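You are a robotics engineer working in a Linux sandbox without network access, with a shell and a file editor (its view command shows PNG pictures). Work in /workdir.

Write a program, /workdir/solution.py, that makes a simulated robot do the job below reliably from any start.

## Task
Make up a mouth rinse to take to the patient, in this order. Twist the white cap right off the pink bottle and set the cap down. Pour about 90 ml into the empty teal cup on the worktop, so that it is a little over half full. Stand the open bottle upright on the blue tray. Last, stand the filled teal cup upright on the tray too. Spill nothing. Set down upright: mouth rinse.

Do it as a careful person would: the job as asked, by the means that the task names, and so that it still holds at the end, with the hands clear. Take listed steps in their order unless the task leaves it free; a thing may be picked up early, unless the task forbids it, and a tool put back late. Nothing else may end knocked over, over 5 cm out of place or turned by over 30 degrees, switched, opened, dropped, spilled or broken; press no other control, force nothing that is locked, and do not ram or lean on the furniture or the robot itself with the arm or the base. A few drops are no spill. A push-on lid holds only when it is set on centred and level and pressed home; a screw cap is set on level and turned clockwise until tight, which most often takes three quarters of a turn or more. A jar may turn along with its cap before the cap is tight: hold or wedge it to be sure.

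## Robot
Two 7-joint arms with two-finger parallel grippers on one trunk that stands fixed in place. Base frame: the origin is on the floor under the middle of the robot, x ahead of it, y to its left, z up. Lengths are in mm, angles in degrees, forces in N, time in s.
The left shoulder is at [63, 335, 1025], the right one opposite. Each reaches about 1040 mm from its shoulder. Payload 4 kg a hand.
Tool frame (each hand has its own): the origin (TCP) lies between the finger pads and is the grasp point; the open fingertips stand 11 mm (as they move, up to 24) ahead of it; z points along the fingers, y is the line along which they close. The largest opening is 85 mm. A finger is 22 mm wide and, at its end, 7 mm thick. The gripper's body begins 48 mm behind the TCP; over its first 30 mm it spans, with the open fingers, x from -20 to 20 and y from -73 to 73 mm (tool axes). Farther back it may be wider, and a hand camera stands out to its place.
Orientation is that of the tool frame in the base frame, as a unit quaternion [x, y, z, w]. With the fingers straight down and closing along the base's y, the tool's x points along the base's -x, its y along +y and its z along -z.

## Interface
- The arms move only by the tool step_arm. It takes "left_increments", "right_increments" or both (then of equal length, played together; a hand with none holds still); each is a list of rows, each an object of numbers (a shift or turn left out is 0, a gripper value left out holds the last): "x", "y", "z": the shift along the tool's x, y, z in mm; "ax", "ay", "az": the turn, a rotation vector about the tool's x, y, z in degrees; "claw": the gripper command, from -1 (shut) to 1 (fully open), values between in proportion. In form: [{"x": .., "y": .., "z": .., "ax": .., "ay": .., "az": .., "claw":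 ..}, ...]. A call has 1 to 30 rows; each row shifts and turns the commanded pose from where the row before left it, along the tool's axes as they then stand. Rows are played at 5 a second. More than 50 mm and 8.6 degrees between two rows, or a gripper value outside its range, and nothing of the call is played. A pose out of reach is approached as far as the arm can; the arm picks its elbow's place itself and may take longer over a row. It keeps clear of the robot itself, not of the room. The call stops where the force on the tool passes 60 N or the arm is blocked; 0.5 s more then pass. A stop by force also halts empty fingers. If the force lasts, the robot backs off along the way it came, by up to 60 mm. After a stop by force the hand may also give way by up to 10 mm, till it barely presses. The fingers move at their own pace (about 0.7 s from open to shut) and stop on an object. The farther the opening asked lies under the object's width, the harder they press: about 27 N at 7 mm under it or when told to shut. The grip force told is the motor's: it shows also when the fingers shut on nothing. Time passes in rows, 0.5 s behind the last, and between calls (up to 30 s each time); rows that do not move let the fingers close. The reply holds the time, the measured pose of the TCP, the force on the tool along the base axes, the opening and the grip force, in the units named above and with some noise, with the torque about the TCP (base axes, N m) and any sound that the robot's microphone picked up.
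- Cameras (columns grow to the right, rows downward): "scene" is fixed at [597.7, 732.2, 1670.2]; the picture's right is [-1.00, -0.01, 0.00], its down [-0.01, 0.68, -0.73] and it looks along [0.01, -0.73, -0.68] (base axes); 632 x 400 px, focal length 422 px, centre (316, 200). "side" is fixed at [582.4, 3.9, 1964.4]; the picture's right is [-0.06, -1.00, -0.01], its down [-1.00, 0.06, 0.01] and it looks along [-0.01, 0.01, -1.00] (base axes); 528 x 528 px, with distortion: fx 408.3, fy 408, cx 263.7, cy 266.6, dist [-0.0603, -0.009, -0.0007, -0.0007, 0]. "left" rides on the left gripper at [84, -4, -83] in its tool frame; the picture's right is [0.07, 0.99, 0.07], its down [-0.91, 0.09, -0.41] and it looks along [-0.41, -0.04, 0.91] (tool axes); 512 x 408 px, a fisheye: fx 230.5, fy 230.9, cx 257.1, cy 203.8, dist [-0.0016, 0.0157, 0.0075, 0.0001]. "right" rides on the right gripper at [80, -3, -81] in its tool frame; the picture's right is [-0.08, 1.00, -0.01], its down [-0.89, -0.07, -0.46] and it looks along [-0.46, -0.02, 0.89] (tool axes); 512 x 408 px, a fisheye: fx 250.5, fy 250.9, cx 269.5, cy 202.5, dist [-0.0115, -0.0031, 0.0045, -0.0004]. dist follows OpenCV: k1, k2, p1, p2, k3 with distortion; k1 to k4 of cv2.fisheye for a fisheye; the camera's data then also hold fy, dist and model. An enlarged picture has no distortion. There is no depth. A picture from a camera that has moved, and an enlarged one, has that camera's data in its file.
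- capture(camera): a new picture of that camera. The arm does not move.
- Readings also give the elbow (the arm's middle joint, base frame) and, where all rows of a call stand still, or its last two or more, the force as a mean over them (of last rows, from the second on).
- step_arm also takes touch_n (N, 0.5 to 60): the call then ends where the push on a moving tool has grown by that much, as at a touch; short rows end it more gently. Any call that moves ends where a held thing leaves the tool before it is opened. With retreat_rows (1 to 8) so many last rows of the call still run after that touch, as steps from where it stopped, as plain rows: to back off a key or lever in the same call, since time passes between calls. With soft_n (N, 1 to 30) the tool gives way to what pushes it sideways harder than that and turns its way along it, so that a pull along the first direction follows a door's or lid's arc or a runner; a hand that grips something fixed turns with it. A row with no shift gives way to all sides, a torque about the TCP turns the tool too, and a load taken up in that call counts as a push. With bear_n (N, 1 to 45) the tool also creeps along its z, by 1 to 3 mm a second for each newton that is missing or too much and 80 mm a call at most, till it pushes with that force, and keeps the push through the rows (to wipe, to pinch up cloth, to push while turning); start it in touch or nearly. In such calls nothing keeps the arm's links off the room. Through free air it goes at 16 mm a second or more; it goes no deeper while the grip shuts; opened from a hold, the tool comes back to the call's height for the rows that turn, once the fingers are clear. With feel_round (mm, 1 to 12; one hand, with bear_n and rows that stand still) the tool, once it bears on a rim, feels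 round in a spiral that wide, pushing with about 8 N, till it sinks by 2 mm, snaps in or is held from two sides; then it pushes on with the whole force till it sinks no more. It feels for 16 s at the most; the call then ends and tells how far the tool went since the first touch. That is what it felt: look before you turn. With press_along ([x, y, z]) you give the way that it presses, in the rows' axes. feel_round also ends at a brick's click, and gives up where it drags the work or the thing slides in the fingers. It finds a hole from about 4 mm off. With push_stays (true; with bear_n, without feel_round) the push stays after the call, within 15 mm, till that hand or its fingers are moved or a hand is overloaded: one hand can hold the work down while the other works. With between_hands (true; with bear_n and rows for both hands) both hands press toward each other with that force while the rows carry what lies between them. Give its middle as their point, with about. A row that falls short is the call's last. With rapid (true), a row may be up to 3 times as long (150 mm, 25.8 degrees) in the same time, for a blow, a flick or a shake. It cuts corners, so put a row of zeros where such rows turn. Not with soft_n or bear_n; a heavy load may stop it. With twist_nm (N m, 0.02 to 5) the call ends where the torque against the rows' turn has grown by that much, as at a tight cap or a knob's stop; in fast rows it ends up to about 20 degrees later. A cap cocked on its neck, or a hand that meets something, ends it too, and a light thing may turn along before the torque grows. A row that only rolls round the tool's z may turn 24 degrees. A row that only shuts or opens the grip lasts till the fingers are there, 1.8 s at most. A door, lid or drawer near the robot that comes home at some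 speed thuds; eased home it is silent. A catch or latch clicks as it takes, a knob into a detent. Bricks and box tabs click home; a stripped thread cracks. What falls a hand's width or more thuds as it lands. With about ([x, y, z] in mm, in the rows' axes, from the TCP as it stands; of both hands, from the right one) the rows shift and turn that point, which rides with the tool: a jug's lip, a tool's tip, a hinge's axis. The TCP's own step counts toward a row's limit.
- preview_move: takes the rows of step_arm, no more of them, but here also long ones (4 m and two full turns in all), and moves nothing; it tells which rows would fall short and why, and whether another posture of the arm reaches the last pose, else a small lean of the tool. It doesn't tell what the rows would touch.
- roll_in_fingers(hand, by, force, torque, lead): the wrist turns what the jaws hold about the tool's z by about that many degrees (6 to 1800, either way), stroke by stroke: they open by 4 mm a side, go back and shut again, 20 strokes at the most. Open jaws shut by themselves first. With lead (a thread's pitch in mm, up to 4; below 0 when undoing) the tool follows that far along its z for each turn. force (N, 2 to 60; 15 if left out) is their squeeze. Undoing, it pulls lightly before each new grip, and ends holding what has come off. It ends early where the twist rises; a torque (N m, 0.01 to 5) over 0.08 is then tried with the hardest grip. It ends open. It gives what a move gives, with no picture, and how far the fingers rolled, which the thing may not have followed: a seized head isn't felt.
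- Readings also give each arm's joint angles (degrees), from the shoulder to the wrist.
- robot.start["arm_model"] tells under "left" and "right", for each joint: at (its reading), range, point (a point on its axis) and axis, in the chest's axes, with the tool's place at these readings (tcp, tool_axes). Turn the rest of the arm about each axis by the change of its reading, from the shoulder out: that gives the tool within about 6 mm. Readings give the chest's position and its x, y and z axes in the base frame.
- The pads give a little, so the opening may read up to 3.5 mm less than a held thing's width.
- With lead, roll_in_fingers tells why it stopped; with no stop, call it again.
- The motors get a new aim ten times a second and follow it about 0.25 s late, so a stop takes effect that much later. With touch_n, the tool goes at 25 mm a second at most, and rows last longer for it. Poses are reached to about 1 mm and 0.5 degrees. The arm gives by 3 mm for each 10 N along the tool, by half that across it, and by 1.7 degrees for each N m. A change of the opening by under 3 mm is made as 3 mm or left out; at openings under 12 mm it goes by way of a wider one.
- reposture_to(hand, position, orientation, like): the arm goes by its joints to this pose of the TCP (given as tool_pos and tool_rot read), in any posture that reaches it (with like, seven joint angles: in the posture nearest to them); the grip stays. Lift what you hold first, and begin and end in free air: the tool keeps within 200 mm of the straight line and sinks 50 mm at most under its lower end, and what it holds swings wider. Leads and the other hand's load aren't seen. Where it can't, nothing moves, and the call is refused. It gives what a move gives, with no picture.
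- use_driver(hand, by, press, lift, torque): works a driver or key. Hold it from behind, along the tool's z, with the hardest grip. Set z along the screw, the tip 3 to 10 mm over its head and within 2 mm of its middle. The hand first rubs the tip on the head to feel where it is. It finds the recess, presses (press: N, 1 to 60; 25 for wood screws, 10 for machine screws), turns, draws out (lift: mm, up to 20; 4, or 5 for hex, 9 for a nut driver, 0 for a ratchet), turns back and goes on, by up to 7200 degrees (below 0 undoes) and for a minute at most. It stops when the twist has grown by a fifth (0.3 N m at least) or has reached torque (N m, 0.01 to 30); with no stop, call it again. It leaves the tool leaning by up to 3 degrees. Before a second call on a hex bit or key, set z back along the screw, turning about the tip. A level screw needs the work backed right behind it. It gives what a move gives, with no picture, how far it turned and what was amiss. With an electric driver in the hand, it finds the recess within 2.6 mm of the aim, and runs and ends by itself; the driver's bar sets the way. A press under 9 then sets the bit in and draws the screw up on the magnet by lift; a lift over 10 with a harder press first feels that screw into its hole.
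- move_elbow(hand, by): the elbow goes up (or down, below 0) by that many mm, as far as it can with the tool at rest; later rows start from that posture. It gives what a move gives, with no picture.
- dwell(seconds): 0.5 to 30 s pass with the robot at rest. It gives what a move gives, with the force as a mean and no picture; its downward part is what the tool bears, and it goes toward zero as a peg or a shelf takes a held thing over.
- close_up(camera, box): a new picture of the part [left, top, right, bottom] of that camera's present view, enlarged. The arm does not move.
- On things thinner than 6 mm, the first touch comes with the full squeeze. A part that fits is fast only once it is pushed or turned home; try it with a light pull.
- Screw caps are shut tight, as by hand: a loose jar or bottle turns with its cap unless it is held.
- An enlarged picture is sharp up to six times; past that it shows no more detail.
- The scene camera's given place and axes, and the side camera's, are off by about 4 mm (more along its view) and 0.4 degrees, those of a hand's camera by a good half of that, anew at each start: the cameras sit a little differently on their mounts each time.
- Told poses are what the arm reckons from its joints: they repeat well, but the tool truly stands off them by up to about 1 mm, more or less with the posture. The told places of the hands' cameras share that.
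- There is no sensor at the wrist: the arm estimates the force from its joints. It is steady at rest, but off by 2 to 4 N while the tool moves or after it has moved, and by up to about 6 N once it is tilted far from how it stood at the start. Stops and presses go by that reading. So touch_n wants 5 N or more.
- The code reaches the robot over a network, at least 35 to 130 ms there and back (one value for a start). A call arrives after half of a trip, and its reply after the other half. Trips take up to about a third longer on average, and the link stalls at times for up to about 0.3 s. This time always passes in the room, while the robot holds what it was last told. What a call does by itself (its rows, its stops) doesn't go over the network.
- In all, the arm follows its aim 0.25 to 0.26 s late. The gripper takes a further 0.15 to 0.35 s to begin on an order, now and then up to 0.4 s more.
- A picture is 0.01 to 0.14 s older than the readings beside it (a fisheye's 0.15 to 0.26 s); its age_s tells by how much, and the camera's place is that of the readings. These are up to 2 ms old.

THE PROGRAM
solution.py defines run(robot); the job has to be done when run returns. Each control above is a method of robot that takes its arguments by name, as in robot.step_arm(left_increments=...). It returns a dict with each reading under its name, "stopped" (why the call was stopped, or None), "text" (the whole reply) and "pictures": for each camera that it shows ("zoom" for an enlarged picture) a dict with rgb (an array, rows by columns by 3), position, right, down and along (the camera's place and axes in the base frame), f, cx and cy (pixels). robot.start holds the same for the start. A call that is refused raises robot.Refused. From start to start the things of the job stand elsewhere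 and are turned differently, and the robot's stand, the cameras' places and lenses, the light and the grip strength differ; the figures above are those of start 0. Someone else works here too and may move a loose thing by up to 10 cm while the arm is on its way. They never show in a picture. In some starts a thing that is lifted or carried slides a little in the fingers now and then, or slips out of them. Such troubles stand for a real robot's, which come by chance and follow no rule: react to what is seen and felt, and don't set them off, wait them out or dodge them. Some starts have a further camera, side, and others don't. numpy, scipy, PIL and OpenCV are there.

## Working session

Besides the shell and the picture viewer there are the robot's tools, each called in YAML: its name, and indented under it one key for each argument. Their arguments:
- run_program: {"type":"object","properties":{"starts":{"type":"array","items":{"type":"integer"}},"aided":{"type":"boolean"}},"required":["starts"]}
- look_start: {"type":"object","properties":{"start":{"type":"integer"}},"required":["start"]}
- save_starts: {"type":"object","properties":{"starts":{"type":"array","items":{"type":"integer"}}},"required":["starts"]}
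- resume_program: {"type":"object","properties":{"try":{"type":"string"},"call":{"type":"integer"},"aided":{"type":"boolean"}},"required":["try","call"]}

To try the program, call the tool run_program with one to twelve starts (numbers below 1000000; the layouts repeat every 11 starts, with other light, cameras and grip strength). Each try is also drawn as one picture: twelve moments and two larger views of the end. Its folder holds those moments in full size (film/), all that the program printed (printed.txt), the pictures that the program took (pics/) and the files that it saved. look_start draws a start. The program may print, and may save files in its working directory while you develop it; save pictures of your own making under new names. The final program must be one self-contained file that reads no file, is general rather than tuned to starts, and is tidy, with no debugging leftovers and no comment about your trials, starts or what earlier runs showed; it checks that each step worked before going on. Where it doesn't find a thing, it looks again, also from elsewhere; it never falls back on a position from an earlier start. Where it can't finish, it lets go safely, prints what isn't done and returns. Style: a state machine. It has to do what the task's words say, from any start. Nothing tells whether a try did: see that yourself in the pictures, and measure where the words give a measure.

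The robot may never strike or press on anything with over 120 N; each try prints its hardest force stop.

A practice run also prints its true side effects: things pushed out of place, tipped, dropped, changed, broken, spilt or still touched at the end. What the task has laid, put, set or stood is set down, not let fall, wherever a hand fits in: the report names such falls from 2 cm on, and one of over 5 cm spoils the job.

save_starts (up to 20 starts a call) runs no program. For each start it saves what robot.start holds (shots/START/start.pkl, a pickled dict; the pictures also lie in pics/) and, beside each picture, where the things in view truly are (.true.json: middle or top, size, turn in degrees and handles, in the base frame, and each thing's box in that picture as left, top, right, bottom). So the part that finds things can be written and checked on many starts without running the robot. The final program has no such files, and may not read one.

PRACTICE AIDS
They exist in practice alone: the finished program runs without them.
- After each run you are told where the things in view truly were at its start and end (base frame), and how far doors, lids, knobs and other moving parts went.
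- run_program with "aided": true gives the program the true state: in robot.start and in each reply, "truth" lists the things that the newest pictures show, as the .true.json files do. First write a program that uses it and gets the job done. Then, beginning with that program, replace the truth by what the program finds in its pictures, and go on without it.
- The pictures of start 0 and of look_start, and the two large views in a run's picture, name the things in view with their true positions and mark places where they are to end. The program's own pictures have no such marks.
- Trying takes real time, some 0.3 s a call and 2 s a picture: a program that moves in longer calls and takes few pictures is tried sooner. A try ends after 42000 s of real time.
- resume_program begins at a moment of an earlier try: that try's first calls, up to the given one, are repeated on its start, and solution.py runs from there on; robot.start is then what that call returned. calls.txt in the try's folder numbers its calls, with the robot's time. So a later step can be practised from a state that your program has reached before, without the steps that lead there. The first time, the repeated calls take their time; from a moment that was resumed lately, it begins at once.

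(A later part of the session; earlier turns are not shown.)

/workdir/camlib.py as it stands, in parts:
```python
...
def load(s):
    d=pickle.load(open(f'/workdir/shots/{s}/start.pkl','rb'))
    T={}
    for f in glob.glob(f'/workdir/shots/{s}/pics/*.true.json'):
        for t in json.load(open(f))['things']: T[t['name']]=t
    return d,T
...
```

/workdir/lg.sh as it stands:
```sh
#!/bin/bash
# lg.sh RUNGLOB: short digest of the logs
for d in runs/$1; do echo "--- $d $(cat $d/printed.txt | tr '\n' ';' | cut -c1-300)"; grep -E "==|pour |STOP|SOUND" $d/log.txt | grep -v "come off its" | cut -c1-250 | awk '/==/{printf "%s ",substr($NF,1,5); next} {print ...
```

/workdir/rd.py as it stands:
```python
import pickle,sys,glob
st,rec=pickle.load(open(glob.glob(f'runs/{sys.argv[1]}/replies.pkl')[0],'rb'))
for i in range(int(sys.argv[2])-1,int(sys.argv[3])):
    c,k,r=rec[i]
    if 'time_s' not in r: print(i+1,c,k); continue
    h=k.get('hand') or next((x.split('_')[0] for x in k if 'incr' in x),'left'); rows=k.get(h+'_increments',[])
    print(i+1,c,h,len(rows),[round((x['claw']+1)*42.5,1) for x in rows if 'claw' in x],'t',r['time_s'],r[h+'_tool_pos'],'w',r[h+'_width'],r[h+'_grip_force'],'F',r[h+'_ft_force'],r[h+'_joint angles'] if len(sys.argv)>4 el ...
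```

```bash
cd /workdir; ./lg.sh '038_start1[1-5]'; cut -c1-220 runs/038_start16/log.txt | head -60
```

```text
--- runs/038_start11 Done, with 99 ml in the cup.;
surve stand uncap lay_c offer pour [185.9 #163]  pour 85.9:0 87.7:7 88.6:12 90.9:31 91.3:51 91.8:59 93.1:72 93.6:86 80.1:99
bottl cup_t inspe 
--- runs/038_start12 Done, with 91 ml in the cup.;
surve stand uncap lay_c offer pour [175.3 #165]  pour 87.4:0 89.1:12 90.4:20 91.4:40 92.1:53 92.6:68 92.9:81 79.4:91
bottl cup_t inspe 
--- runs/038_start13 Done, with 94 ml in the cup.;
surve stand uncap lay_c offer pour [180.4 #162]  pour 87.5:0 88.9:20 90.2:25 90.7:36 92.6:50 92.6:67 93.9:80 79.8:94
bottl cup_t inspe 
--- runs/038_start14 Done, with 88 ml in the cup.;
surve stand uncap lay_c offer pour [172.5 #155]  pour 85.7:0 87.5:23 88.6:13 90.2:25 91.7:38 92.0:52 93.1:70 79.5:88
bottl cup_t inspe 
--- runs/038_start15 Done, with 93 ml in the cup.;
surve stand uncap lay_c offer pour [180.8 #158]  pour 86.3:0 87.3:19 88.7:27 89.5:27 90.9:33 92.4:50 93.9:69 79.4:93
bottl cup_t inspe 
[  0.0 #0] == survey
[ 13.1 #12]  loc tray [724.1 197.2 860.4] s1.016 sc:0.76 si:0.85 le:0.94 ri:0.75  err [-1.9  1.2] foot -3.6 top -3.3 tilt 0
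[ 13.1 #15]  loc bottle [ 924.5 -124.3  861.2] s1.017 sc:0.87 si:0.78 le:- ri:0.94  err [-1.5  0.7] foot -2.8 top 0.4 tilt 0
[ 13.1 #19]  loc cup [ 644.1 -150.9  862.2] s1.021 sc:0.85 si:0.85 le:0.98 ri:0.83  err [-1.9  2.1] foot -1.8 top 0.5 tilt 0
[ 22.6 #25] == stand_bottle
[ 22.6 #28]  leg bottle left h81 (924,-124,891|-40) (810,-275,891|-15) (570,-320,891|-50) > (570,-320,862|-50)
[ 40.4 #34]  loc bottle [ 925.3 -122.5  862.2] s1.014 le:0.62  err [-0.7  2.5] foot -1.8 top 0.9 tilt 0
[ 42.8 #36]  loc bottle [ 925.3 -122.3  862.3] s1.015 le:0.96  err [-0.7  2.7] foot -1.7 top 1.1 tilt 0
[ 45.1 #38]   seen [ 0.8  0.  80.9] p10.0 sh0.94 had [ 0.   0.  81.3] p10.0 w 85.2 0.1  believed-true [0.2 3.2] z -2.2 tilt 0
[ 48.7 #42]   seen [-1.7 -0.  80.1] p10.0 sh0.92 had [ 0.   0.  81.3] p10.0 w 68.4 87.1 ri:0.1/0.92  believed-true [-2.1  1.2] z -0.4 tilt 2
[ 55.5 #47]  loc bottle [ 929.5 -122.   862.2] s1.016 le:0.63  err [0.5 2. ] foot -1.8 top 1.2 tilt 0
[ 63.8 #49] == stand_bottle
[ 63.8 #52]  leg bottle left h81 (929,-122,891|-40) (810,-275,891|-15) (570,-320,891|-50) > (570,-320,862|-50)
[ 76.6 #56]  loc bottle [ 929.4 -121.8  862.1] s1.016 le:0.63  err [0.4 2.2] foot -1.9 top 1.2 tilt 0
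[ 79.1 #58]  loc bottle [ 929.2 -122.1  862.2] s1.016 le:0.97  err [0.2 1.9] foot -1.8 top 1.2 tilt 0
[ 81.3 #60]   seen [-0.1  0.  78.9] p10.0 sh0.92 had [ 0.   0.  81.2] p10.0 w 85.2 0.1  believed-true [0.5 2.4] z -3.0 tilt 0
[ 84.7 #64]   seen [-0.5 -0.  82.1] p10.0 sh0.92 had [ 0.   0.  81.2] p10.0 w 69.2 87.5 ri:-0.3/0.95  believed-true [-1.9  1.4] z -0.5 tilt 2
[ 89.9 #67]   touch False dz 8.7 [-0.3, 2.9, -3.3]
[ 95.6 #70]  loc bottle [ 931.9 -120.7  862.1] s1.017 le:0.65  err [-0.1  2.3] foot -1.9 top 1.3 tilt 0
[104.3 #72] == stand_bottle
[104.3 #75]  leg bottle left h81 (932,-121,891|-40) (810,-275,891|-15) (570,-320,891|-50) > (570,-320,862|-50)
[117.1 #79]  loc bottle [ 931.9 -120.2  862.1] s1.017 le:0.65  err [-0.1  2.8] foot -1.9 top 1.3 tilt 0
[119.6 #81]  loc bottle [ 931.2 -119.6  861.3] s1.019 le:0.97  err [-0.8  3.4] foot -2.7 top 0.9 tilt 0
[121.9 #83]   seen [-0.1 -0.  79.9] p10.0 sh0.91 had [ 0.   0.  81.3] p10.0 w 85.2 0.0  believed-true [-0.9  2.9] z -2.9 tilt 0
[126.0 #85] STOP step_arm stopped in row 5 (left hand): the arm was blocked; the commanded pose is now the measured one
[126.0 #87]   seen [-1.1 -0.  83.4] p10.0 sh0.92 had [ 0.   0.  81.3] p10.0 w 69.2 87.4 ri:0.4/0.95  believed-true [-2.4  1.2] z 1.6 tilt 2
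[129.9 #90]   touch True dz -1.6 [3.6, 3.5, -0.8]
[134.8 #93]  loc bottle [ 930.2 -117.9  861.3] s1.019 le:0.65  err [0.2 2.1] foot -2.7 top 0.9 tilt 0
[143.0 #95] == stand_bottle
[143.0 #98]  leg bottle left h81 (930,-118,890|-40) (810,-275,890|-15) (570,-320,890|-50) > (570,-320,861|-50)
[156.0 #102]  loc bottle [ 930.1 -117.3  861.2] s1.020 le:0.66  err [0.1 2.7] foot -2.8 top 0.9 tilt 0
[158.5 #104]  loc bottle [ 930.2 -117.4  861.3] s1.019 le:0.97  err [0.2 2.6] foot -2.7 top 1.0 tilt 0
[160.8 #106]   seen [-0.1  0.  78.8] p10.0 sh0.98 had [ 0.   0.  81.5] p10.0 w 85.2 0.0  believed-true [0.6 3. ] z -3.7 tilt 0
[164.2 #110]   seen [-1.  -0.  80.9] p10.0 sh0.96 had [ 0.   0.  81.5] p10.0 w 69.2 87.5 ri:-0.2/0.95  believed-true [-2.3  1.2] z -3.4 tilt 1
[169.0 #113]   touch False dz 2.0 [-0.4, 3.0, -4.0]
[174.0 #116]  loc bottle [ 933.6 -114.9  861.3] s1.020 le:0.60  err [0.6 3.1] foot -2.7 top 1.0 tilt 0
[181.5 #118] == stand_bottle
[181.5 #121]  leg bottle left h81 (934,-115,890|-40) (810,-275,890|-15) (570,-320,890|-50) > (570,-320,861|-50)
[195.0 #125]  loc bottle [ 933.1 -114.7  861.2] s1.020 le:0.61  err [0.1 3.3] foot -2.8 top 1.0 tilt 0
[197.5 #127]  loc bottle [ 932.8 -115.   861.2] s1.020 le:0.98  err [-0.2  3. ] foot -2.8 top 1.0 tilt 0
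[199.8 #129]   seen [ 0.6  0.  80.1] p10.0 sh0.96 had [ 0.   0.  81.6] p10.0 w 85.2 0.1  believed-true [0.8 2.8] z -3.2 tilt 0
[203.1 #133]   seen [-1.1 -0.  82.4] p10.0 sh0.89 had [ 0.   0.  81.6] p10.0 w 69.2 87.4 ri:0.0/0.95  believed-true [-1.7  0.9] z 0.1 tilt 2
[206.8 #136]   touch True dz 32.6 [0.5, 1.3, -2.3]
[211.6 #139]  loc bottle [ 931.9 -110.6  861.2] s1.020 le:0.60  err [0.9 2.4] foot -2.8 top 1.0 tilt 0
[220.4 #141] == stand_bottle
[220.4 #144]  leg bottle left h81 (932,-111,890|-40) (810,-275,890|-15) (570,-320,890|-50) > (570,-320,861|-50)
[235.2 #148]  loc bottle [ 931.6 -110.2  861.1] s1.021 le:0.60  err [0.6 2.8] foot -2.9 top 1.0 tilt 0
[237.7 #150]  loc bottle [ 931.4 -110.3  861.1] s1.021 le:0.96  err [0.4 2.7] foot -2.9 top 1.0 tilt 0
[239.9 #152]   seen [-0.7  0.  80.3] p10.0 sh0.98 had [ 0.   0.  81.6] p10.0 w 85.2 0.1  believed-true [-0.2  2.9] z -2.7 tilt 0
[243.4 #156]   seen [-0.2 -0.  81.9] p10.0 sh0.98 had [ 0.   0.  81.6] p10.0 w 68.8 87.2 ri:-0.0/0.95  believed-true [-1.4  1.2] z -0.7 tilt 1
[251.9 #161]  loc bottle [ 935.5 -112.   861.1] s1.021 le:0.57  err [0.5 3. ] foot -2.9 top 1.0 tilt 0
[262.3 #163] end cpu 29
```

View /workdir/runs/038_start16/film.png

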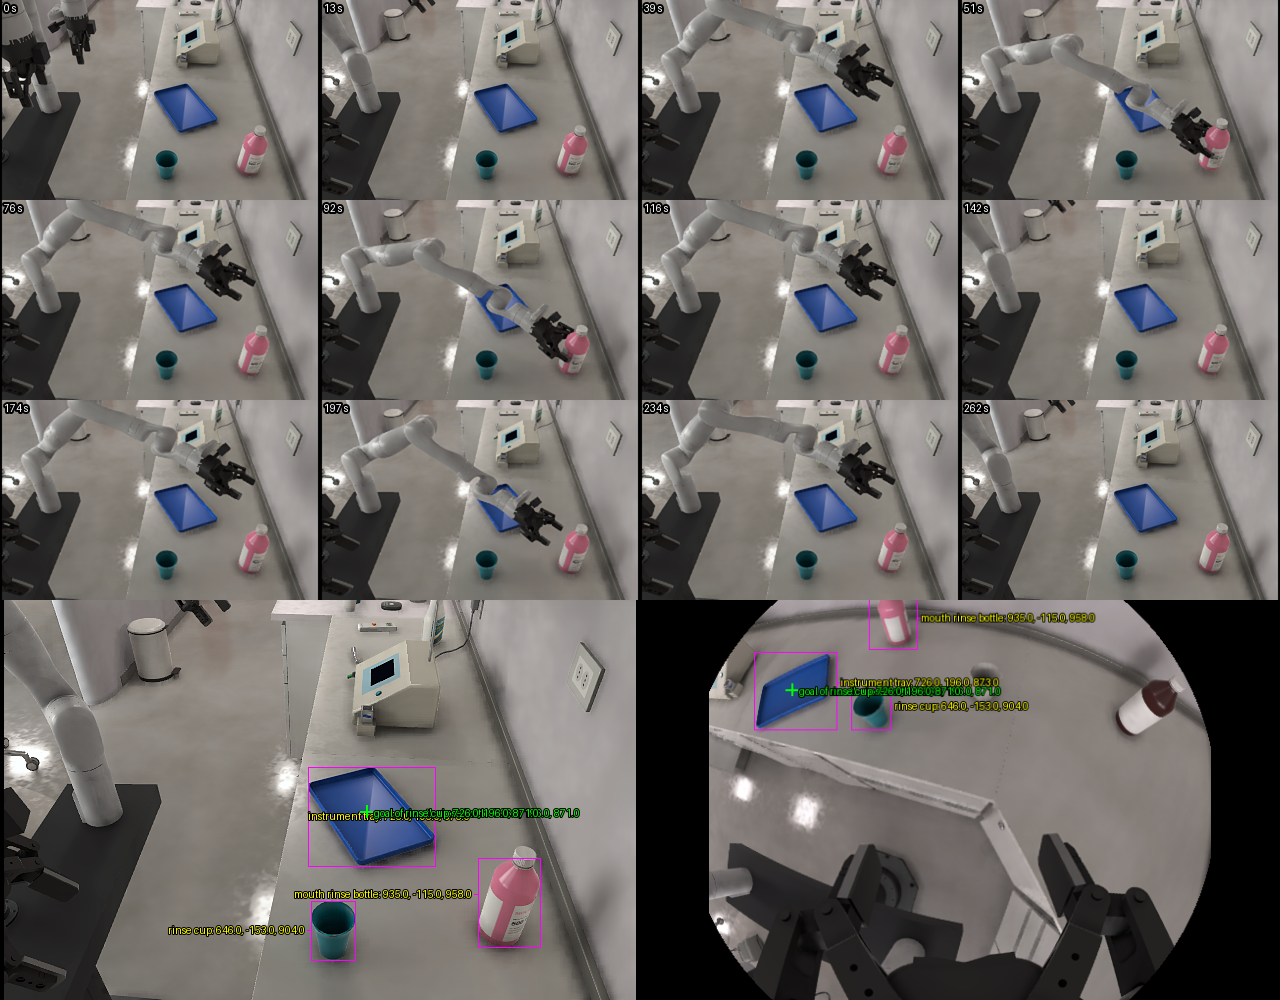

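```bash
cd /workdir && python rd.py 038_start16 37 46 j | cut -c1-330; python - <<'P'
import pickle
s,R=pickle.load(open('runs/038_start16/replies.pkl','rb'))
for i in (39,42,43,44,45): 
    c,k,r=R[i]
    print(i+1,c,r['text'][:900] if c=='step_arm' else '')
P
```

```text
37 step_arm left 8 [] t 45.1 [926.2, -121.8, 943.1] w 85.2 0.1 F [-1.2, 2.2, -0.7] [23.0, 73.6, 3.5, 43.8, 47.3, -25.3, -44.6] 
38 capture {'camera': 'left'}
39 step_arm left 3 [0.0] t 47.1 [925.5, -122.2, 943.5] w 68.4 86.6 F [-1.5, 1.9, 1.2] [23.1, 73.6, 3.6, 44.0, 46.8, -25.5, -44.0] 
40 step_arm left 5 [] t 48.7 [924.5, -121.7, 948.9] w 68.4 87.1 F [0.1, 2.3, -3.7] [22.7, 72.5, 2.4, 44.0, 51.4, -23.6, -48.2] 
41 close_up {'camera': 'right', 'box': [125, 0, 254, 85]}
42 capture {'camera': 'left'}
43 step_arm left 2 [] t 49.8 [922.8, -120.8, 955.2] w 68.4 86.8 F [0.1, 2.4, -3.6] [23.1, 72.1, 3.4, 45.7, 45.7, -25.8, -42.9] 
44 step_arm left 2 [] t 50.8 [924.6, -121.9, 970.9] w 68.4 87.0 F [-0.4, 3.3, -2.0] [23.0, 71.2, 3.2, 45.1, 47.0, -25.2, -43.9] 
45 step_arm left 3 [85.0] t 52.3 [924.9, -121.8, 971.4] w 85.2 0.1 F [-0.8, 2.6, -0.1] [22.9, 71.2, 2.9, 44.9, 48.0, -24.8, -45.0] 
46 step_arm left 13 [] t 55.5 [864.1, -71.2, 1163.0] w 85.2 0.1 F [1.1, 1.8, 0.9] [18.3, 47.0, -3.2, 61.4, 68.0, -20.3, -60.8] 
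40 step_arm time_s: 48.7
left_tool_pos: [924.5, -121.7, 948.9]
left_tool_rot: [0.728, -0.261, 0.594, 0.22]
left_ft_force: [0.1, 2.3, -3.7]
left_ft_torque: [-0.19, -0.07, -0.22]
left_width: 68.4
left_grip_force: 87.1
left_joint angles: [22.7, 72.5, 2.4, 44.0, 51.4, -23.6, -48.2]
left_elbow: [432.1, 180.2, 1151.0]
right_tool_pos: [400.8, -400.6, 1240.2]
right_tool_rot: [0.938, 0.124, 0.32, -0.043]
right_ft_force: [-0.3, 2.0, 0.3]
right_ft_torque: [-0.25, -0.08, -0.16]
right_width: 85.2
right_grip_force: 0.0
right_joint angles: [-35.5, -15.3, 1.3, 95.4, -29.3, 76.5, 52.8]
right_elbow: [-33.9, -270.2, 1431.1]
left joints allow a turn about the tool's z of: [330.0, -360.0]
chest position: [0.3, 0.1, 1024.7]
chest axes: [[1.0, 0.0, -0.0001], [0.0, 1.0, 0.0], [0.0001, 0.0, 1.0]]
43 step_arm time_s: 49.8
left_tool_pos: [922.8, -120.8, 955.2]
left_tool_rot: [0.718, -0.262, 0.607, 0.22]
left_ft_force: [0.1, 2.4, -3.6]
left_ft_torque: [-0.14, 0.02, -0.14]
left_width: 68.4
left_grip_force: 86.8
left_joint angles: [23.1, 72.1, 3.4, 45.7, 45.7, -25.8, -42.9]
left_elbow: [430.1, 178.0, 1154.0]
right_tool_pos: [400.8, -400.6, 1240.1]
right_tool_rot: [0.938, 0.124, 0.32, -0.043]
right_ft_force: [-0.3, 2.1, 0.3]
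right_ft_torque: [-0.26, -0.08, -0.17]
right_width: 85.2
right_grip_force: 0.1
right_joint angles: [-35.5, -15.3, 1.3, 95.4, -29.3, 76.5, 52.8]
right_elbow: [-33.9, -270.2, 1431.1]
left joints allow a turn about the tool's z of: [330.0, -360.0]
chest position: [0.3, 0.1, 1024.7]
chest axes: [[1.0, 0.0, -0.0001], [0.0, 1.0, 0.0], [0.0001, 0.0, 1.0]]
44 step_arm time_s: 50.8
left_tool_pos: [924.6, -121.9, 970.9]
left_tool_rot: [0.714, -0.263, 0.611, 0.219]
left_ft_force: [-0.4, 3.3, -2.0]
left_ft_torque: [-0.09, 0.16, -0.21]
left_width: 68.4
left_grip_force: 87.0
left_joint angles: [23.0, 71.2, 3.2, 45.1, 47.0, -25.2, -43.9]
left_elbow: [429.0, 178.8, 1159.9]
right_tool_pos: [400.8, -400.6, 1240.2]
right_tool_rot: [0.938, 0.124, 0.32, -0.043]
right_ft_force: [-0.3, 2.1, 0.4]
right_ft_torque: [-0.27, -0.07, -0.17]
right_width: 85.2
right_grip_force: 0.1
right_joint angles: [-35.5, -15.3, 1.3, 95.4, -29.3, 76.5, 52.8]
right_elbow: [-33.9, -270.2, 1431.1]
left joints allow a turn about the tool's z of: [330.0, -360.0]
chest position: [0.3, 0.1, 1024.7]
chest axes: [[1.0, 0.0, -0.0001], [0.0, 1.0, 0.0], [0.0001, 0.0, 1.0]]
45 step_arm time_s: 52.3
left_tool_pos: [924.9, -121.8, 971.4]
left_tool_rot: [0.716, -0.261, 0.609, 0.22]
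left_ft_force: [-0.8, 2.6, -0.1]
left_mean force: [-0.43, 2.77, -0.71]
left_ft_torque: [-0.15, -0.05, -0.06]
left_width: 85.2
left_grip_force: 0.1
left_joint angles: [22.9, 71.2, 2.9, 44.9, 48.0, -24.8, -45.0]
left_elbow: [428.9, 179.8, 1159.9]
right_tool_pos: [400.7, -400.6, 1240.2]
right_tool_rot: [0.938, 0.124, 0.32, -0.043]
right_ft_force: [-0.3, 2.1, 0.3]
right_mean force: [-0.36, 2.06, 0.32]
right_ft_torque: [-0.26, -0.09, -0.17]
right_width: 85.2
right_grip_force: 0.1
right_joint angles: [-35.5, -15.3, 1.3, 95.4, -29.3, 76.5, 52.8]
right_elbow: [-33.9, -270.2, 1431.1]
left joints allow a turn about the tool's z of: [330.0, -360.0]
chest position: [0.2, 0.1, 1024.7]
chest axes: [[1.0, 0.0, 0.0], [0.0, 1.0, 0.0], [0.0, 0.0, 1.0]]
46 step_arm time_s: 55.5
left_tool_pos: [864.1, -71.2, 1163.0]
left_tool_rot: [0.715, -0.261, 0.61, 0.22]
left_ft_force: [1.1, 1.8, 0.9]
left_ft_torque: [0.05, 0.2, -0.29]
left_width: 85.2
left_grip_force: 0.1
left_joint angles: [18.3, 47.0, -3.2, 61.4, 68.0, -20.3, -60.8]
left_elbow: [354.0, 239.2, 1312.0]
right_tool_pos: [400.7, -400.6, 1240.2]
right_tool_rot: [0.938, 0.124, 0.32, -0.043]
right_ft_force: [-0.3, 2.0, 0.7]
right_ft_torque: [-0.24, -0.05, -0.1]
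right_width: 85.2
right_grip_force: 0.0
right_joint angles: [-35.5, -15.3, 1.3, 95.4, -29.3, 76.5, 52.8]
right_elbow: [-33.9, -270.2, 1431.1]
left joints allow a turn about the tool's z of: [340.0, -360.0]
chest position: [0.2, 0.1, 1024.7]
chest axes: [[1.0, 0.0, 0.0], [0.0, 1.0, 0.0], [0.0, 0.0, 1.0]]
```

```bash
cd /workdir && python - <<'P'
import pickle, numpy as np
from scipy.spatial.transform import Rotation as Ro
s,R=pickle.load(open('runs/038_start16/replies.pkl','rb'))
prev=None
for i,(c,k,r) in enumerate(R):
    if c=='step_arm' and 'left_increments' in k and prev is not None and prev[0][2]<1000 and i<140:
        p,Q=prev[0].copy(),prev[1].copy()
        for row in k['left_increments']:
            p=p+Q@np.array([row.get(a,0) for a in 'xyz']); Q=Q@Ro.from_rotvec([row.get(a,0) for a in ('ax','ay','az')],degrees=True).as_matrix()
        m=np.array(r['left_tool_pos']); M=Ro.from_quat(r['left_tool_rot']).as_matrix()
        print(i+1,len(k['left_increments']),'t',r['time_s'],'want',p.round(1),'miss',(m-p).round(1),Ro.from_matrix(Q.T@M).as_rotvec(degrees=True).round(1),r['left_joint angles'],r['left_width'],r['left_ft_force'],'T' if 'touch_n' in k else '')
    if 'left_tool_pos' in r: prev=np.array(r['left_tool_pos']),Ro.from_quat(r['left_tool_rot']).as_matrix()
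P
```

```text
37 8 t 45.1 want [ 925.3 -122.3  943.6] miss [ 0.9  0.5 -0.5] [ 0.1 -0.2 -0. ] [23.0, 73.6, 3.5, 43.8, 47.3, -25.3, -44.6] 85.2 [-1.2, 2.2, -0.7] 
39 3 t 47.1 want [ 926.2 -121.8  943.1] miss [-0.7 -0.4  0.4] [-0.1  0.1  0.2] [23.1, 73.6, 3.6, 44.0, 46.8, -25.5, -44.0] 68.4 [-1.5, 1.9, 1.2] 
40 5 t 48.7 want [ 925.3 -122.3  972.5] miss [ -0.8   0.6 -23.6] [-0.  -1.4 -0.6] [22.7, 72.5, 2.4, 44.0, 51.4, -23.6, -48.2] 68.4 [0.1, 2.3, -3.7] 
43 2 t 49.8 want [ 922.5 -121.1  948.9] miss [0.3 0.3 6.3] [-0.   0.4  0.1] [23.1, 72.1, 3.4, 45.7, 45.7, -25.8, -42.9] 68.4 [0.1, 2.4, -3.6] 
44 2 t 50.8 want [ 923.3 -121.   954.4] miss [ 1.3 -0.9 16.5] [0.1 0.9 0.5] [23.0, 71.2, 3.2, 45.1, 47.0, -25.2, -43.9] 68.4 [-0.4, 3.3, -2.0] 
45 3 t 52.3 want [ 924.6 -121.9  970.9] miss [0.3 0.1 0.5] [ 0.  -0.2 -0.3] [22.9, 71.2, 2.9, 44.9, 48.0, -24.8, -45.0] 85.2 [-0.8, 2.6, -0.1] 
46 13 t 55.5 want [ 864.3  -71.2 1162.3] miss [-0.2 -0.   0.7] [0.  0.2 0.1] [18.3, 47.0, -3.2, 61.4, 68.0, -20.3, -60.8] 85.2 [1.1, 1.8, 0.9] 
59 8 t 81.3 want [ 929.2 -122.1  943.5] miss [ 0.3  0.6 -1.3] [ 0.4 -0.   0.2] [23.3, 74.2, 4.3, 42.9, 46.4, -25.1, -44.5] 85.2 [2.0, 3.7, -0.4] 
61 3 t 83.2 want [ 929.5 -121.5  942.2] miss [-0.3 -0.5  1.7] [-0.2  0.2 -0.1] [23.2, 74.1, 4.2, 42.9, 46.5, -25.3, -44.5] 69.2 [1.5, 2.3, 1.5] 
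62 5 t 84.7 want [ 929.2 -122.1  972.5] miss [ -0.5   0.7 -24.8] [-0.2 -1.6 -0.5] [22.7, 73.2, 2.8, 42.5, 53.2, -23.3, -50.3] 69.2 [1.6, 3.4, -0.9] 
65 2 t 85.8 want [ 926.5 -120.5  947.7] miss [-0.3 -0.4  3.5] [0.1 0.1 0.2] [23.0, 72.9, 3.7, 44.2, 47.2, -25.4, -44.5] 69.2 [0.0, 3.3, -3.2] 
66 2 t 86.8 want [ 926.5 -120.8  951.2] miss [-0.1  0.1  0.8] [0.  0.2 0.2] [23.0, 72.9, 3.7, 44.2, 47.2, -25.4, -44.6] 69.2 [0.1, 3.3, -3.3] 
67 9 t 89.9 want [ 926.5 -120.8  931.5] miss [ 2.3 -0.9 20.7] [0.1 1.  0.2] [23.0, 73.6, 3.6, 43.4, 46.0, -25.9, -43.5] 69.2 [-0.3, 2.9, -3.3] T
68 3 t 92.2 want [ 928.8 -121.7  952.2] miss [-0.6  0.3 -0.9] [-0.1 -0.1 -0.3] [22.9, 73.6, 3.5, 43.6, 45.9, -26.1, -43.5] 85.2 [2.0, 3.5, 0.2] 
69 14 t 95.6 want [ 867.7  -70.5 1162.2] miss [0.2 0.7 0.5] [ 0.2 -0.  -0. ] [18.1, 47.6, -3.0, 60.5, 68.7, -20.7, -62.0] 85.2 [1.2, 2.7, -1.0] 
82 8 t 121.9 want [ 931.2 -119.6  942.7] miss [-0.1 -0.4 -0.3] [-0.2 -0.3  0.2] [22.4, 74.4, 2.6, 42.1, 50.1, -24.6, -46.4] 85.2 [1.5, 2.6, -0.3] 
84 3 t 123.9 want [ 931.1 -120.   942.4] miss [-0.2 -0.5  0.5] [0.  0.2 0.1] [22.4, 74.4, 2.6, 42.0, 50.1, -24.7, -46.3] 69.2 [1.1, 2.2, 2.0] 
85 5 t 126.0 want [ 931.2 -119.6  972.5] miss [ -1.    1.  -25.6] [-0.2 -1.4 -0.4] [22.0, 73.4, 1.6, 42.2, 54.2, -23.2, -50.1] 69.2 [1.6, 3.9, -2.7] 
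88 2 t 127.1 want [ 928.2 -117.8  946.9] miss [-0.7 -0.6 -3. ] [-0.1 -0.3  0. ] [22.3, 73.5, 2.3, 43.8, 48.7, -25.1, -44.7] 69.2 [1.2, 3.4, -2.5] 
89 2 t 128.1 want [ 927.2 -118.1  943.9] miss [ 0.3  0.6 -0.5] [ 0.   0.1 -0. ] [22.2, 73.6, 2.4, 44.0, 47.7, -25.7, -43.8] 69.2 [3.0, 3.6, -4.3] 
90 5 t 129.9 want [ 927.2 -118.1  932.7] miss [ 0.3  0.1 10.4] [0.1 0.1 0.3] [22.3, 73.7, 2.4, 44.0, 47.4, -25.7, -43.2] 69.2 [3.6, 3.5, -0.8] T
91 3 t 131.5 want [ 927.5 -118.   943.1] miss [0.  0.8 0.2] [-0.1 -0.   0.1] [22.2, 73.6, 2.4, 44.1, 47.4, -25.8, -43.2] 85.2 [3.1, 3.5, -1.6] 
92 14 t 134.8 want [ 867.3  -66.4 1161.3] miss [1.7 1.  0.4] [ 0.  -0.2 -0.3] [16.0, 47.6, -6.7, 59.9, 75.1, -18.9, -65.6] 85.2 [1.1, 4.1, -0.1] 
105 8 t 160.8 want [ 930.2 -117.4  942.9] miss [ 0.4  0.3 -1.1] [ 0.2 -0.  -0.3] [22.4, 74.2, 2.7, 43.0, 47.7, -25.1, -44.5] 85.2 [0.4, 2.6, -1.5] 
107 3 t 162.7 want [ 930.6 -117.1  941.8] miss [ 0.  -0.1  1.1] [-0.1  0.1 -0. ] [22.3, 74.1, 2.6, 43.0, 47.9, -25.2, -44.7] 69.2 [0.7, 1.6, -1.8] 
108 5 t 164.2 want [ 930.2 -117.4  971.8] miss [ -0.8   0.7 -23.7] [ 0.1 -1.1 -0.4] [22.1, 73.0, 1.9, 43.2, 51.7, -23.6, -47.9] 69.2 [-0.2, 3.5, -2.7] 
111 2 t 165.3 want [ 927.9 -116.1  948.1] miss [ 0.4 -0.6  6. ] [ 0.1 -0.2  0.2] [22.3, 72.6, 2.4, 44.1, 48.6, -24.6, -44.8] 69.2 [-1.2, 2.8, -2.8] 
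112 2 t 166.3 want [ 928.3 -116.3  954.1] miss [-0.5 -0.1  2.3] [-0.1  0.5 -0.2] [22.3, 72.5, 2.5, 44.6, 47.2, -25.4, -43.8] 69.2 [-0.6, 2.6, -2.2] 
113 11 t 169.0 want [ 928.3 -116.3  930.9] miss [ 1.3 -0.1 14. ] [0.2 0.9 0.5] [22.4, 73.9, 2.8, 43.9, 45.1, -26.2, -41.4] 69.2 [-0.4, 3.0, -4.0] T
114 3 t 170.6 want [ 929.6 -116.4  944.9] miss [ 0.1 -0.2  0.5] [0. 0. 0.] [22.4, 73.9, 2.8, 43.8, 45.3, -26.1, -41.5] 85.2 [0.5, 2.6, 0.7] 
115 14 t 174.0 want [ 868.8  -66.2 1161.3] miss [1.2 0.9 0.4] [0. 0. 0.] [17.2, 47.7, -4.4, 60.6, 68.9, -20.1, -60.6] 85.2 [1.6, 1.3, -1.6] 
128 8 t 199.8 want [ 932.8 -115.   942.8] miss [ 1.  -0.2 -0.4] [0.1 0.1 0.1] [22.2, 74.5, 3.2, 42.1, 49.1, -25.2, -46.1] 85.2 [1.6, 2.8, 0.4] 
130 3 t 201.6 want [ 933.8 -115.2  942.4] miss [-0.7 -0.6  1.6] [-0.2  0.2 -0.1] [22.1, 74.5, 3.1, 42.1, 49.0, -25.6, -46.0] 69.2 [1.7, -0.2, 1.9] 
131 5 t 203.1 want [ 932.8 -115.   971.8] miss [ -0.9   1.1 -25.1] [-0.  -1.5 -0.5] [21.9, 73.3, 2.4, 42.4, 54.1, -23.5, -50.6] 69.2 [2.5, 4.2, -3.2] 
134 2 t 204.3 want [ 929.9 -113.   946.7] miss [-0.3 -0.8  2.8] [-0.   0.1 -0.2] [22.1, 73.1, 2.9, 44.1, 48.5, -25.5, -45.3] 69.2 [1.7, 1.6, -3.0] 
135 2 t 205.2 want [ 929.5 -114.1  949.5] miss [0.2 0.6 1.3] [-0.   0.1 -0.2] [22.1, 73.0, 2.9, 44.0, 48.5, -25.5, -45.3] 69.2 [1.7, 1.4, -3.1] 
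136 9 t 206.8 want [ 929.5 -114.1  930.8] miss [ 2.   0.  44.6] [0.2 1.4 0.5] [22.1, 71.6, 2.7, 43.9, 48.9, -25.3, -45.3] 69.2 [0.5, 1.3, -2.3] T
137 3 t 208.4 want [ 931.5 -114.1  975.4] miss [-0.9  0.1  0. ] [0. 0. 0.] [22.1, 71.5, 2.8, 44.2, 48.5, -25.5, -44.9] 85.2 [1.9, 3.2, -0.1] 
138 13 t 211.6 want [ 869.8  -63.4 1161.2] miss [1.2 0.2 0.4] [0. 0. 0.] [17.0, 47.8, -4.1, 60.9, 67.3, -21.0, -59.1] 85.2 [-0.2, 2.0, 1.4] 
```

```bash
cd /workdir; cat > exp/reach.py <<'P'
import pickle, numpy as np, glob, sys
from scipy.spatial.transform import Rotation as Ro
for d in sorted(sum((glob.glob('runs/%s_start*'%g) for g in sys.argv[1:]),[])):
    s,R=pickle.load(open(d+'/replies.pkl','rb'))
    out=[]
    for h,sy in (('left',335),('right',-335)):
        prev=None; sh=np.array([63,sy])
        for i,(c,k,r) in enumerate(R):
            if c=='step_arm' and h+'_increments' in k and prev is not None and 'touch_n' not in k:
                p,Q=prev[0].copy(),prev[1].copy()
                for row in k[h+'_increments']:
                    p=p+Q@np.array([row.get(a,0) for a in 'xyz']); Q=Q@Ro.from_rotvec([row.get(a,0) for a in ('ax','ay','az')],degrees=True).as_matrix()
                m=np.array(r[h+'_tool_pos'])
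                w=r[h+'_width']; kind='B' if r[h+'_grip_force']>50 and w>60 else 'C' if 48<w<58 and abs(Q[2,2])<.8 else '-'
                out.append((kind,np.linalg.norm(m[:2]-sh),np.linalg.norm((m-309*Q[:,2])[:2]-sh),np.linalg.norm(np.array(r[h+'_elbow'])[:2]-sh),(m-p)[2],p[2]-prev[0][2],i+1))
            if h+'_tool_pos' in r: prev=np.array(r[h+'_tool_pos']),Ro.from_quat(r[h+'_tool_rot']).as_matrix()
    print(d[5:],end=' ')
    for kind in 'BC':
        o=[x for x in out if x[0]==kind and (x[5]>3 or kind=='C')]
        if o: print(kind,'tcp %.0f wr %.0f el %.0f miss %.1f of %.0f #%d |'%max(o,key=lambda x:x[1])[1:],end=' ')
    print('maxB %.0f'%max(x[1] for x in out if x[0]=='B'),'max- %.0f'%max(x[1] for x in out),'worst',round(min(x[4] for x in out),1))
P
python exp/reach.py 035 037 038
```

```text
035_start0 C tcp 824 wr 551 el 337 miss 0.1 of 0 #222 | Traceback (most recent call last):
  File "/workdir/exp/reach.py", line 21, in <module>
    print('maxB %.0f'%max(x[1] for x in out if x[0]=='B'),'max- %.0f'%max(x[1] for x in out),'worst',round(min(x[4] for x in out),1))
                      ~~~^^^^^^^^^^^^^^^^^^^^^^^^^^^^^^^^
ValueError: max() iterable argument is empty
```

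```bash
cd /workdir && sed -i "s/r\[h+'_grip_force'\]>50 and w>60/r[h+'_grip_force']>15 and w>60/" exp/reach.py && python exp/reach.py 035 037 038
```

```text
035_start0 B tcp 928 wr 700 el 402 miss 2.8 of 29 #41 | C tcp 824 wr 551 el 337 miss 0.1 of 0 #222 | maxB 928 max- 928 worst -26.9
035_start1 B tcp 923 wr 631 el 374 miss 0.3 of 18 #166 | C tcp 760 wr 525 el 377 miss 1.2 of 2 #235 | maxB 923 max- 923 worst -24.1
035_start2 B tcp 956 wr 669 el 398 miss 6.1 of 16 #41 | C tcp 958 wr 685 el 394 miss 0.4 of -12 #244 | maxB 956 max- 958 worst -6.6
035_start3 B tcp 966 wr 662 el 396 miss 0.1 of 17 #163 | C tcp 959 wr 688 el 401 miss -0.3 of 2 #206 | maxB 966 max- 966 worst -38.1
037_start10 B tcp 907 wr 659 el 393 miss 1.2 of 15 #41 | C tcp 943 wr 653 el 393 miss -2.2 of -4 #200 | maxB 907 max- 943 worst -31.2
037_start4 B tcp 969 wr 703 el 413 miss -12.3 of 12 #41 | C tcp 782 wr 509 el 317 miss -0.1 of 30 #201 | maxB 969 max- 969 worst -45.1
037_start5 B tcp 976 wr 672 el 395 miss -11.8 of 31 #41 | C tcp 809 wr 538 el 317 miss -0.7 of -0 #201 | maxB 1006 max- 1006 worst -20.7
037_start6 B tcp 956 wr 704 el 397 miss -14.5 of 15 #45 | C tcp 863 wr 591 el 354 miss -0.1 of -14 #235 | maxB 957 max- 958 worst -14.5
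037_start7 B tcp 922 wr 654 el 390 miss -1.7 of 3 #77 | C tcp 786 wr 514 el 335 miss -0.3 of 8 #202 | maxB 988 max- 989 worst -1.7
037_start8 B tcp 1015 wr 711 el 413 miss -14.3 of 15 #38 | C tcp 851 wr 578 el 347 miss -0.1 of 0 #223 | maxB 1016 max- 1016 worst -14.3
038_start11 B tcp 930 wr 702 el 404 miss -0.6 of 30 #41 | C tcp 825 wr 552 el 356 miss 0.8 of -30 #208 | maxB 930 max- 930 worst -33.5
038_start12 B tcp 968 wr 665 el 388 miss 0.0 of 28 #77 | C tcp 758 wr 523 el 384 miss 0.2 of -28 #210 | maxB 968 max- 968 worst -32.4
038_start13 B tcp 952 wr 665 el 397 miss -0.2 of 14 #42 | C tcp 960 wr 687 el 394 miss 0.3 of 1 #202 | maxB 952 max- 960 worst -1.6
038_start14 B tcp 963 wr 659 el 394 miss 0.2 of 16 #162 | C tcp 957 wr 686 el 403 miss 0.1 of 0 #187 | maxB 964 max- 964 worst -21.5
038_start15 B tcp 967 wr 702 el 413 miss -13.8 of 15 #41 | C tcp 781 wr 508 el 318 miss -0.6 of 29 #190 | maxB 969 max- 969 worst -45.6
038_start16 B tcp 979 wr 685 el 402 miss -25.6 of 30 #85 | maxB 980 max- 980 worst -25.6
```

```bash
cd /workdir && cat > exp/miss.py <<'P'
import pickle, numpy as np, glob, sys
from scipy.spatial.transform import Rotation as Ro
for d in sorted(sum((glob.glob('runs/%s'%g) for g in sys.argv[1:]),[])):
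    s,R=pickle.load(open(d+'/replies.pkl','rb')); print(d)
    for h,sy in (('left',335),('right',-335)):
        prev=None; sh=np.array([63,sy]); t0=0
        for i,(c,k,r) in enumerate(R):
            if c=='step_arm' and h+'_increments' in k and prev is not None and 'touch_n' not in k:
                p,Q=prev[0].copy(),prev[1].copy(); rows=k[h+'_increments']
                for row in rows:
                    p=p+Q@np.array([row.get(a,0) for a in 'xyz']); Q=Q@Ro.from_rotvec([row.get(a,0) for a in ('ax','ay','az')],degrees=True).as_matrix()
                m=np.array(r[h+'_tool_pos'])
                if np.linalg.norm(m-p)>5: print(' ',h[0],i+1,'n',len(rows),'dt %.1f'%(r['time_s']-t0),'go',(p-prev[0]).round(),'miss',(m-p).round(),'r%.0f'%np.linalg.norm(m[:2]-sh),'w',r[h+'_width'],np.round(r[h+'_joint angles']).astype(int),r[h+'_ft_force'][2])
            if h+'_tool_pos' in r: prev=np.array(r[h+'_tool_pos']),Ro.from_quat(r[h+'_tool_rot']).as_matrix(); t0=r['time_s']
P
python exp/miss.py '037_start[4568]' '038_start1[15]'
```

```text
runs/037_start4
  l 41 n 3 dt 1.3 go [ 0. -0. 12.] miss [ -0.   1. -12.] r969 w 69.1 [ 45  78   2  34 -77 -34  66] -3.8
  l 43 n 13 dt 3.3 go [-201.  -46.   12.] miss [ 0. -1.  9.] r844 w 67.9 [ 44  57  -6  87 -11 -45  11] -6.1
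  r 65 n 6 dt 1.2 go [ 0. -0. 88.] miss [ -1.  -0. -45.] r602 w 85.2 [ -8  51   0  11   0 118   1] 0.6
runs/037_start5
  l 41 n 5 dt 1.6 go [ 0.  1. 31.] miss [ -1.  -0. -12.] r976 w 67.6 [ 28  70   5  48  14 -19 -17] -2.8
  l 44 n 12 dt 3.4 go [-117. -153.    1.] miss [-1.  1. 11.] r962 w 67.6 [ 46  68  16  54  -7 -21  -9] -3.7
  l 78 n 16 dt 4.2 go [264.  45.   1.] miss [ 0.  1. -7.] r1006 w 67.2 [ 29  78 -18  33  50 -10 -30] -2.6
  l 81 n 15 dt 4.0 go [-122.  206.   16.] miss [-1. -1.  7.] r789 w 67.2 [ 12  52 -10  93  41 -46 -16] -2.7
  r 70 n 6 dt 1.5 go [ 0. -0. 88.] miss [ -0.   0. -21.] r571 w 85.3 [-21  45  -1  17   0 118   0] -0.7
runs/037_start6
  r 45 n 3 dt 1.2 go [-0. -1. 15.] miss [ -1.  -0. -14.] r956 w 69.2 [  8  72  -5  30 -54  31  68] -3.7
  r 48 n 11 dt 3.1 go [-107. -127.   14.] miss [ 1.  0. 13.] r820 w 69.2 [-20  57 -42  75 -72   8 115] -4.1
  r 97 n 6 dt 1.5 go [-0. -0. 88.] miss [-1. -0. -9.] r567 w 85.3 [ -5  44   2  18  -2 118   1] 1.2
runs/037_start8
  r 38 n 3 dt 1.2 go [-0.  0. 15.] miss [ -0.  -1. -14.] r1015 w 70.4 [50 77  2 31  6 -8 -9] -2.2
  r 41 n 9 dt 2.5 go [-114.  -75.   14.] miss [ 1.  0. 12.] r887 w 70.4 [ 58  57   9  77  -4 -34  -5] -3.8
runs/038_start11
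  r 69 n 7 dt 1.4 go [ 0. -1. 88.] miss [ -1.  -0. -33.] r555 w 85.2 [-14  42   3  20  -2 118   1] 0.1
runs/038_start15
  l 41 n 3 dt 1.2 go [-1.  0. 15.] miss [ -1.   1. -14.] r967 w 68.7 [ 45  78   1  34 -77 -35  67] -4.1
  l 44 n 13 dt 3.4 go [-200.  -47.   14.] miss [ 0.  0. 11.] r843 w 69.4 [ 43  56  -7  87 -10 -44  12] -3.1
  r 66 n 7 dt 1.2 go [ 0.  0. 88.] miss [ -1.   0. -46.] r601 w 85.3 [ -8  51   1  11  -1 118   1] -0.9
```

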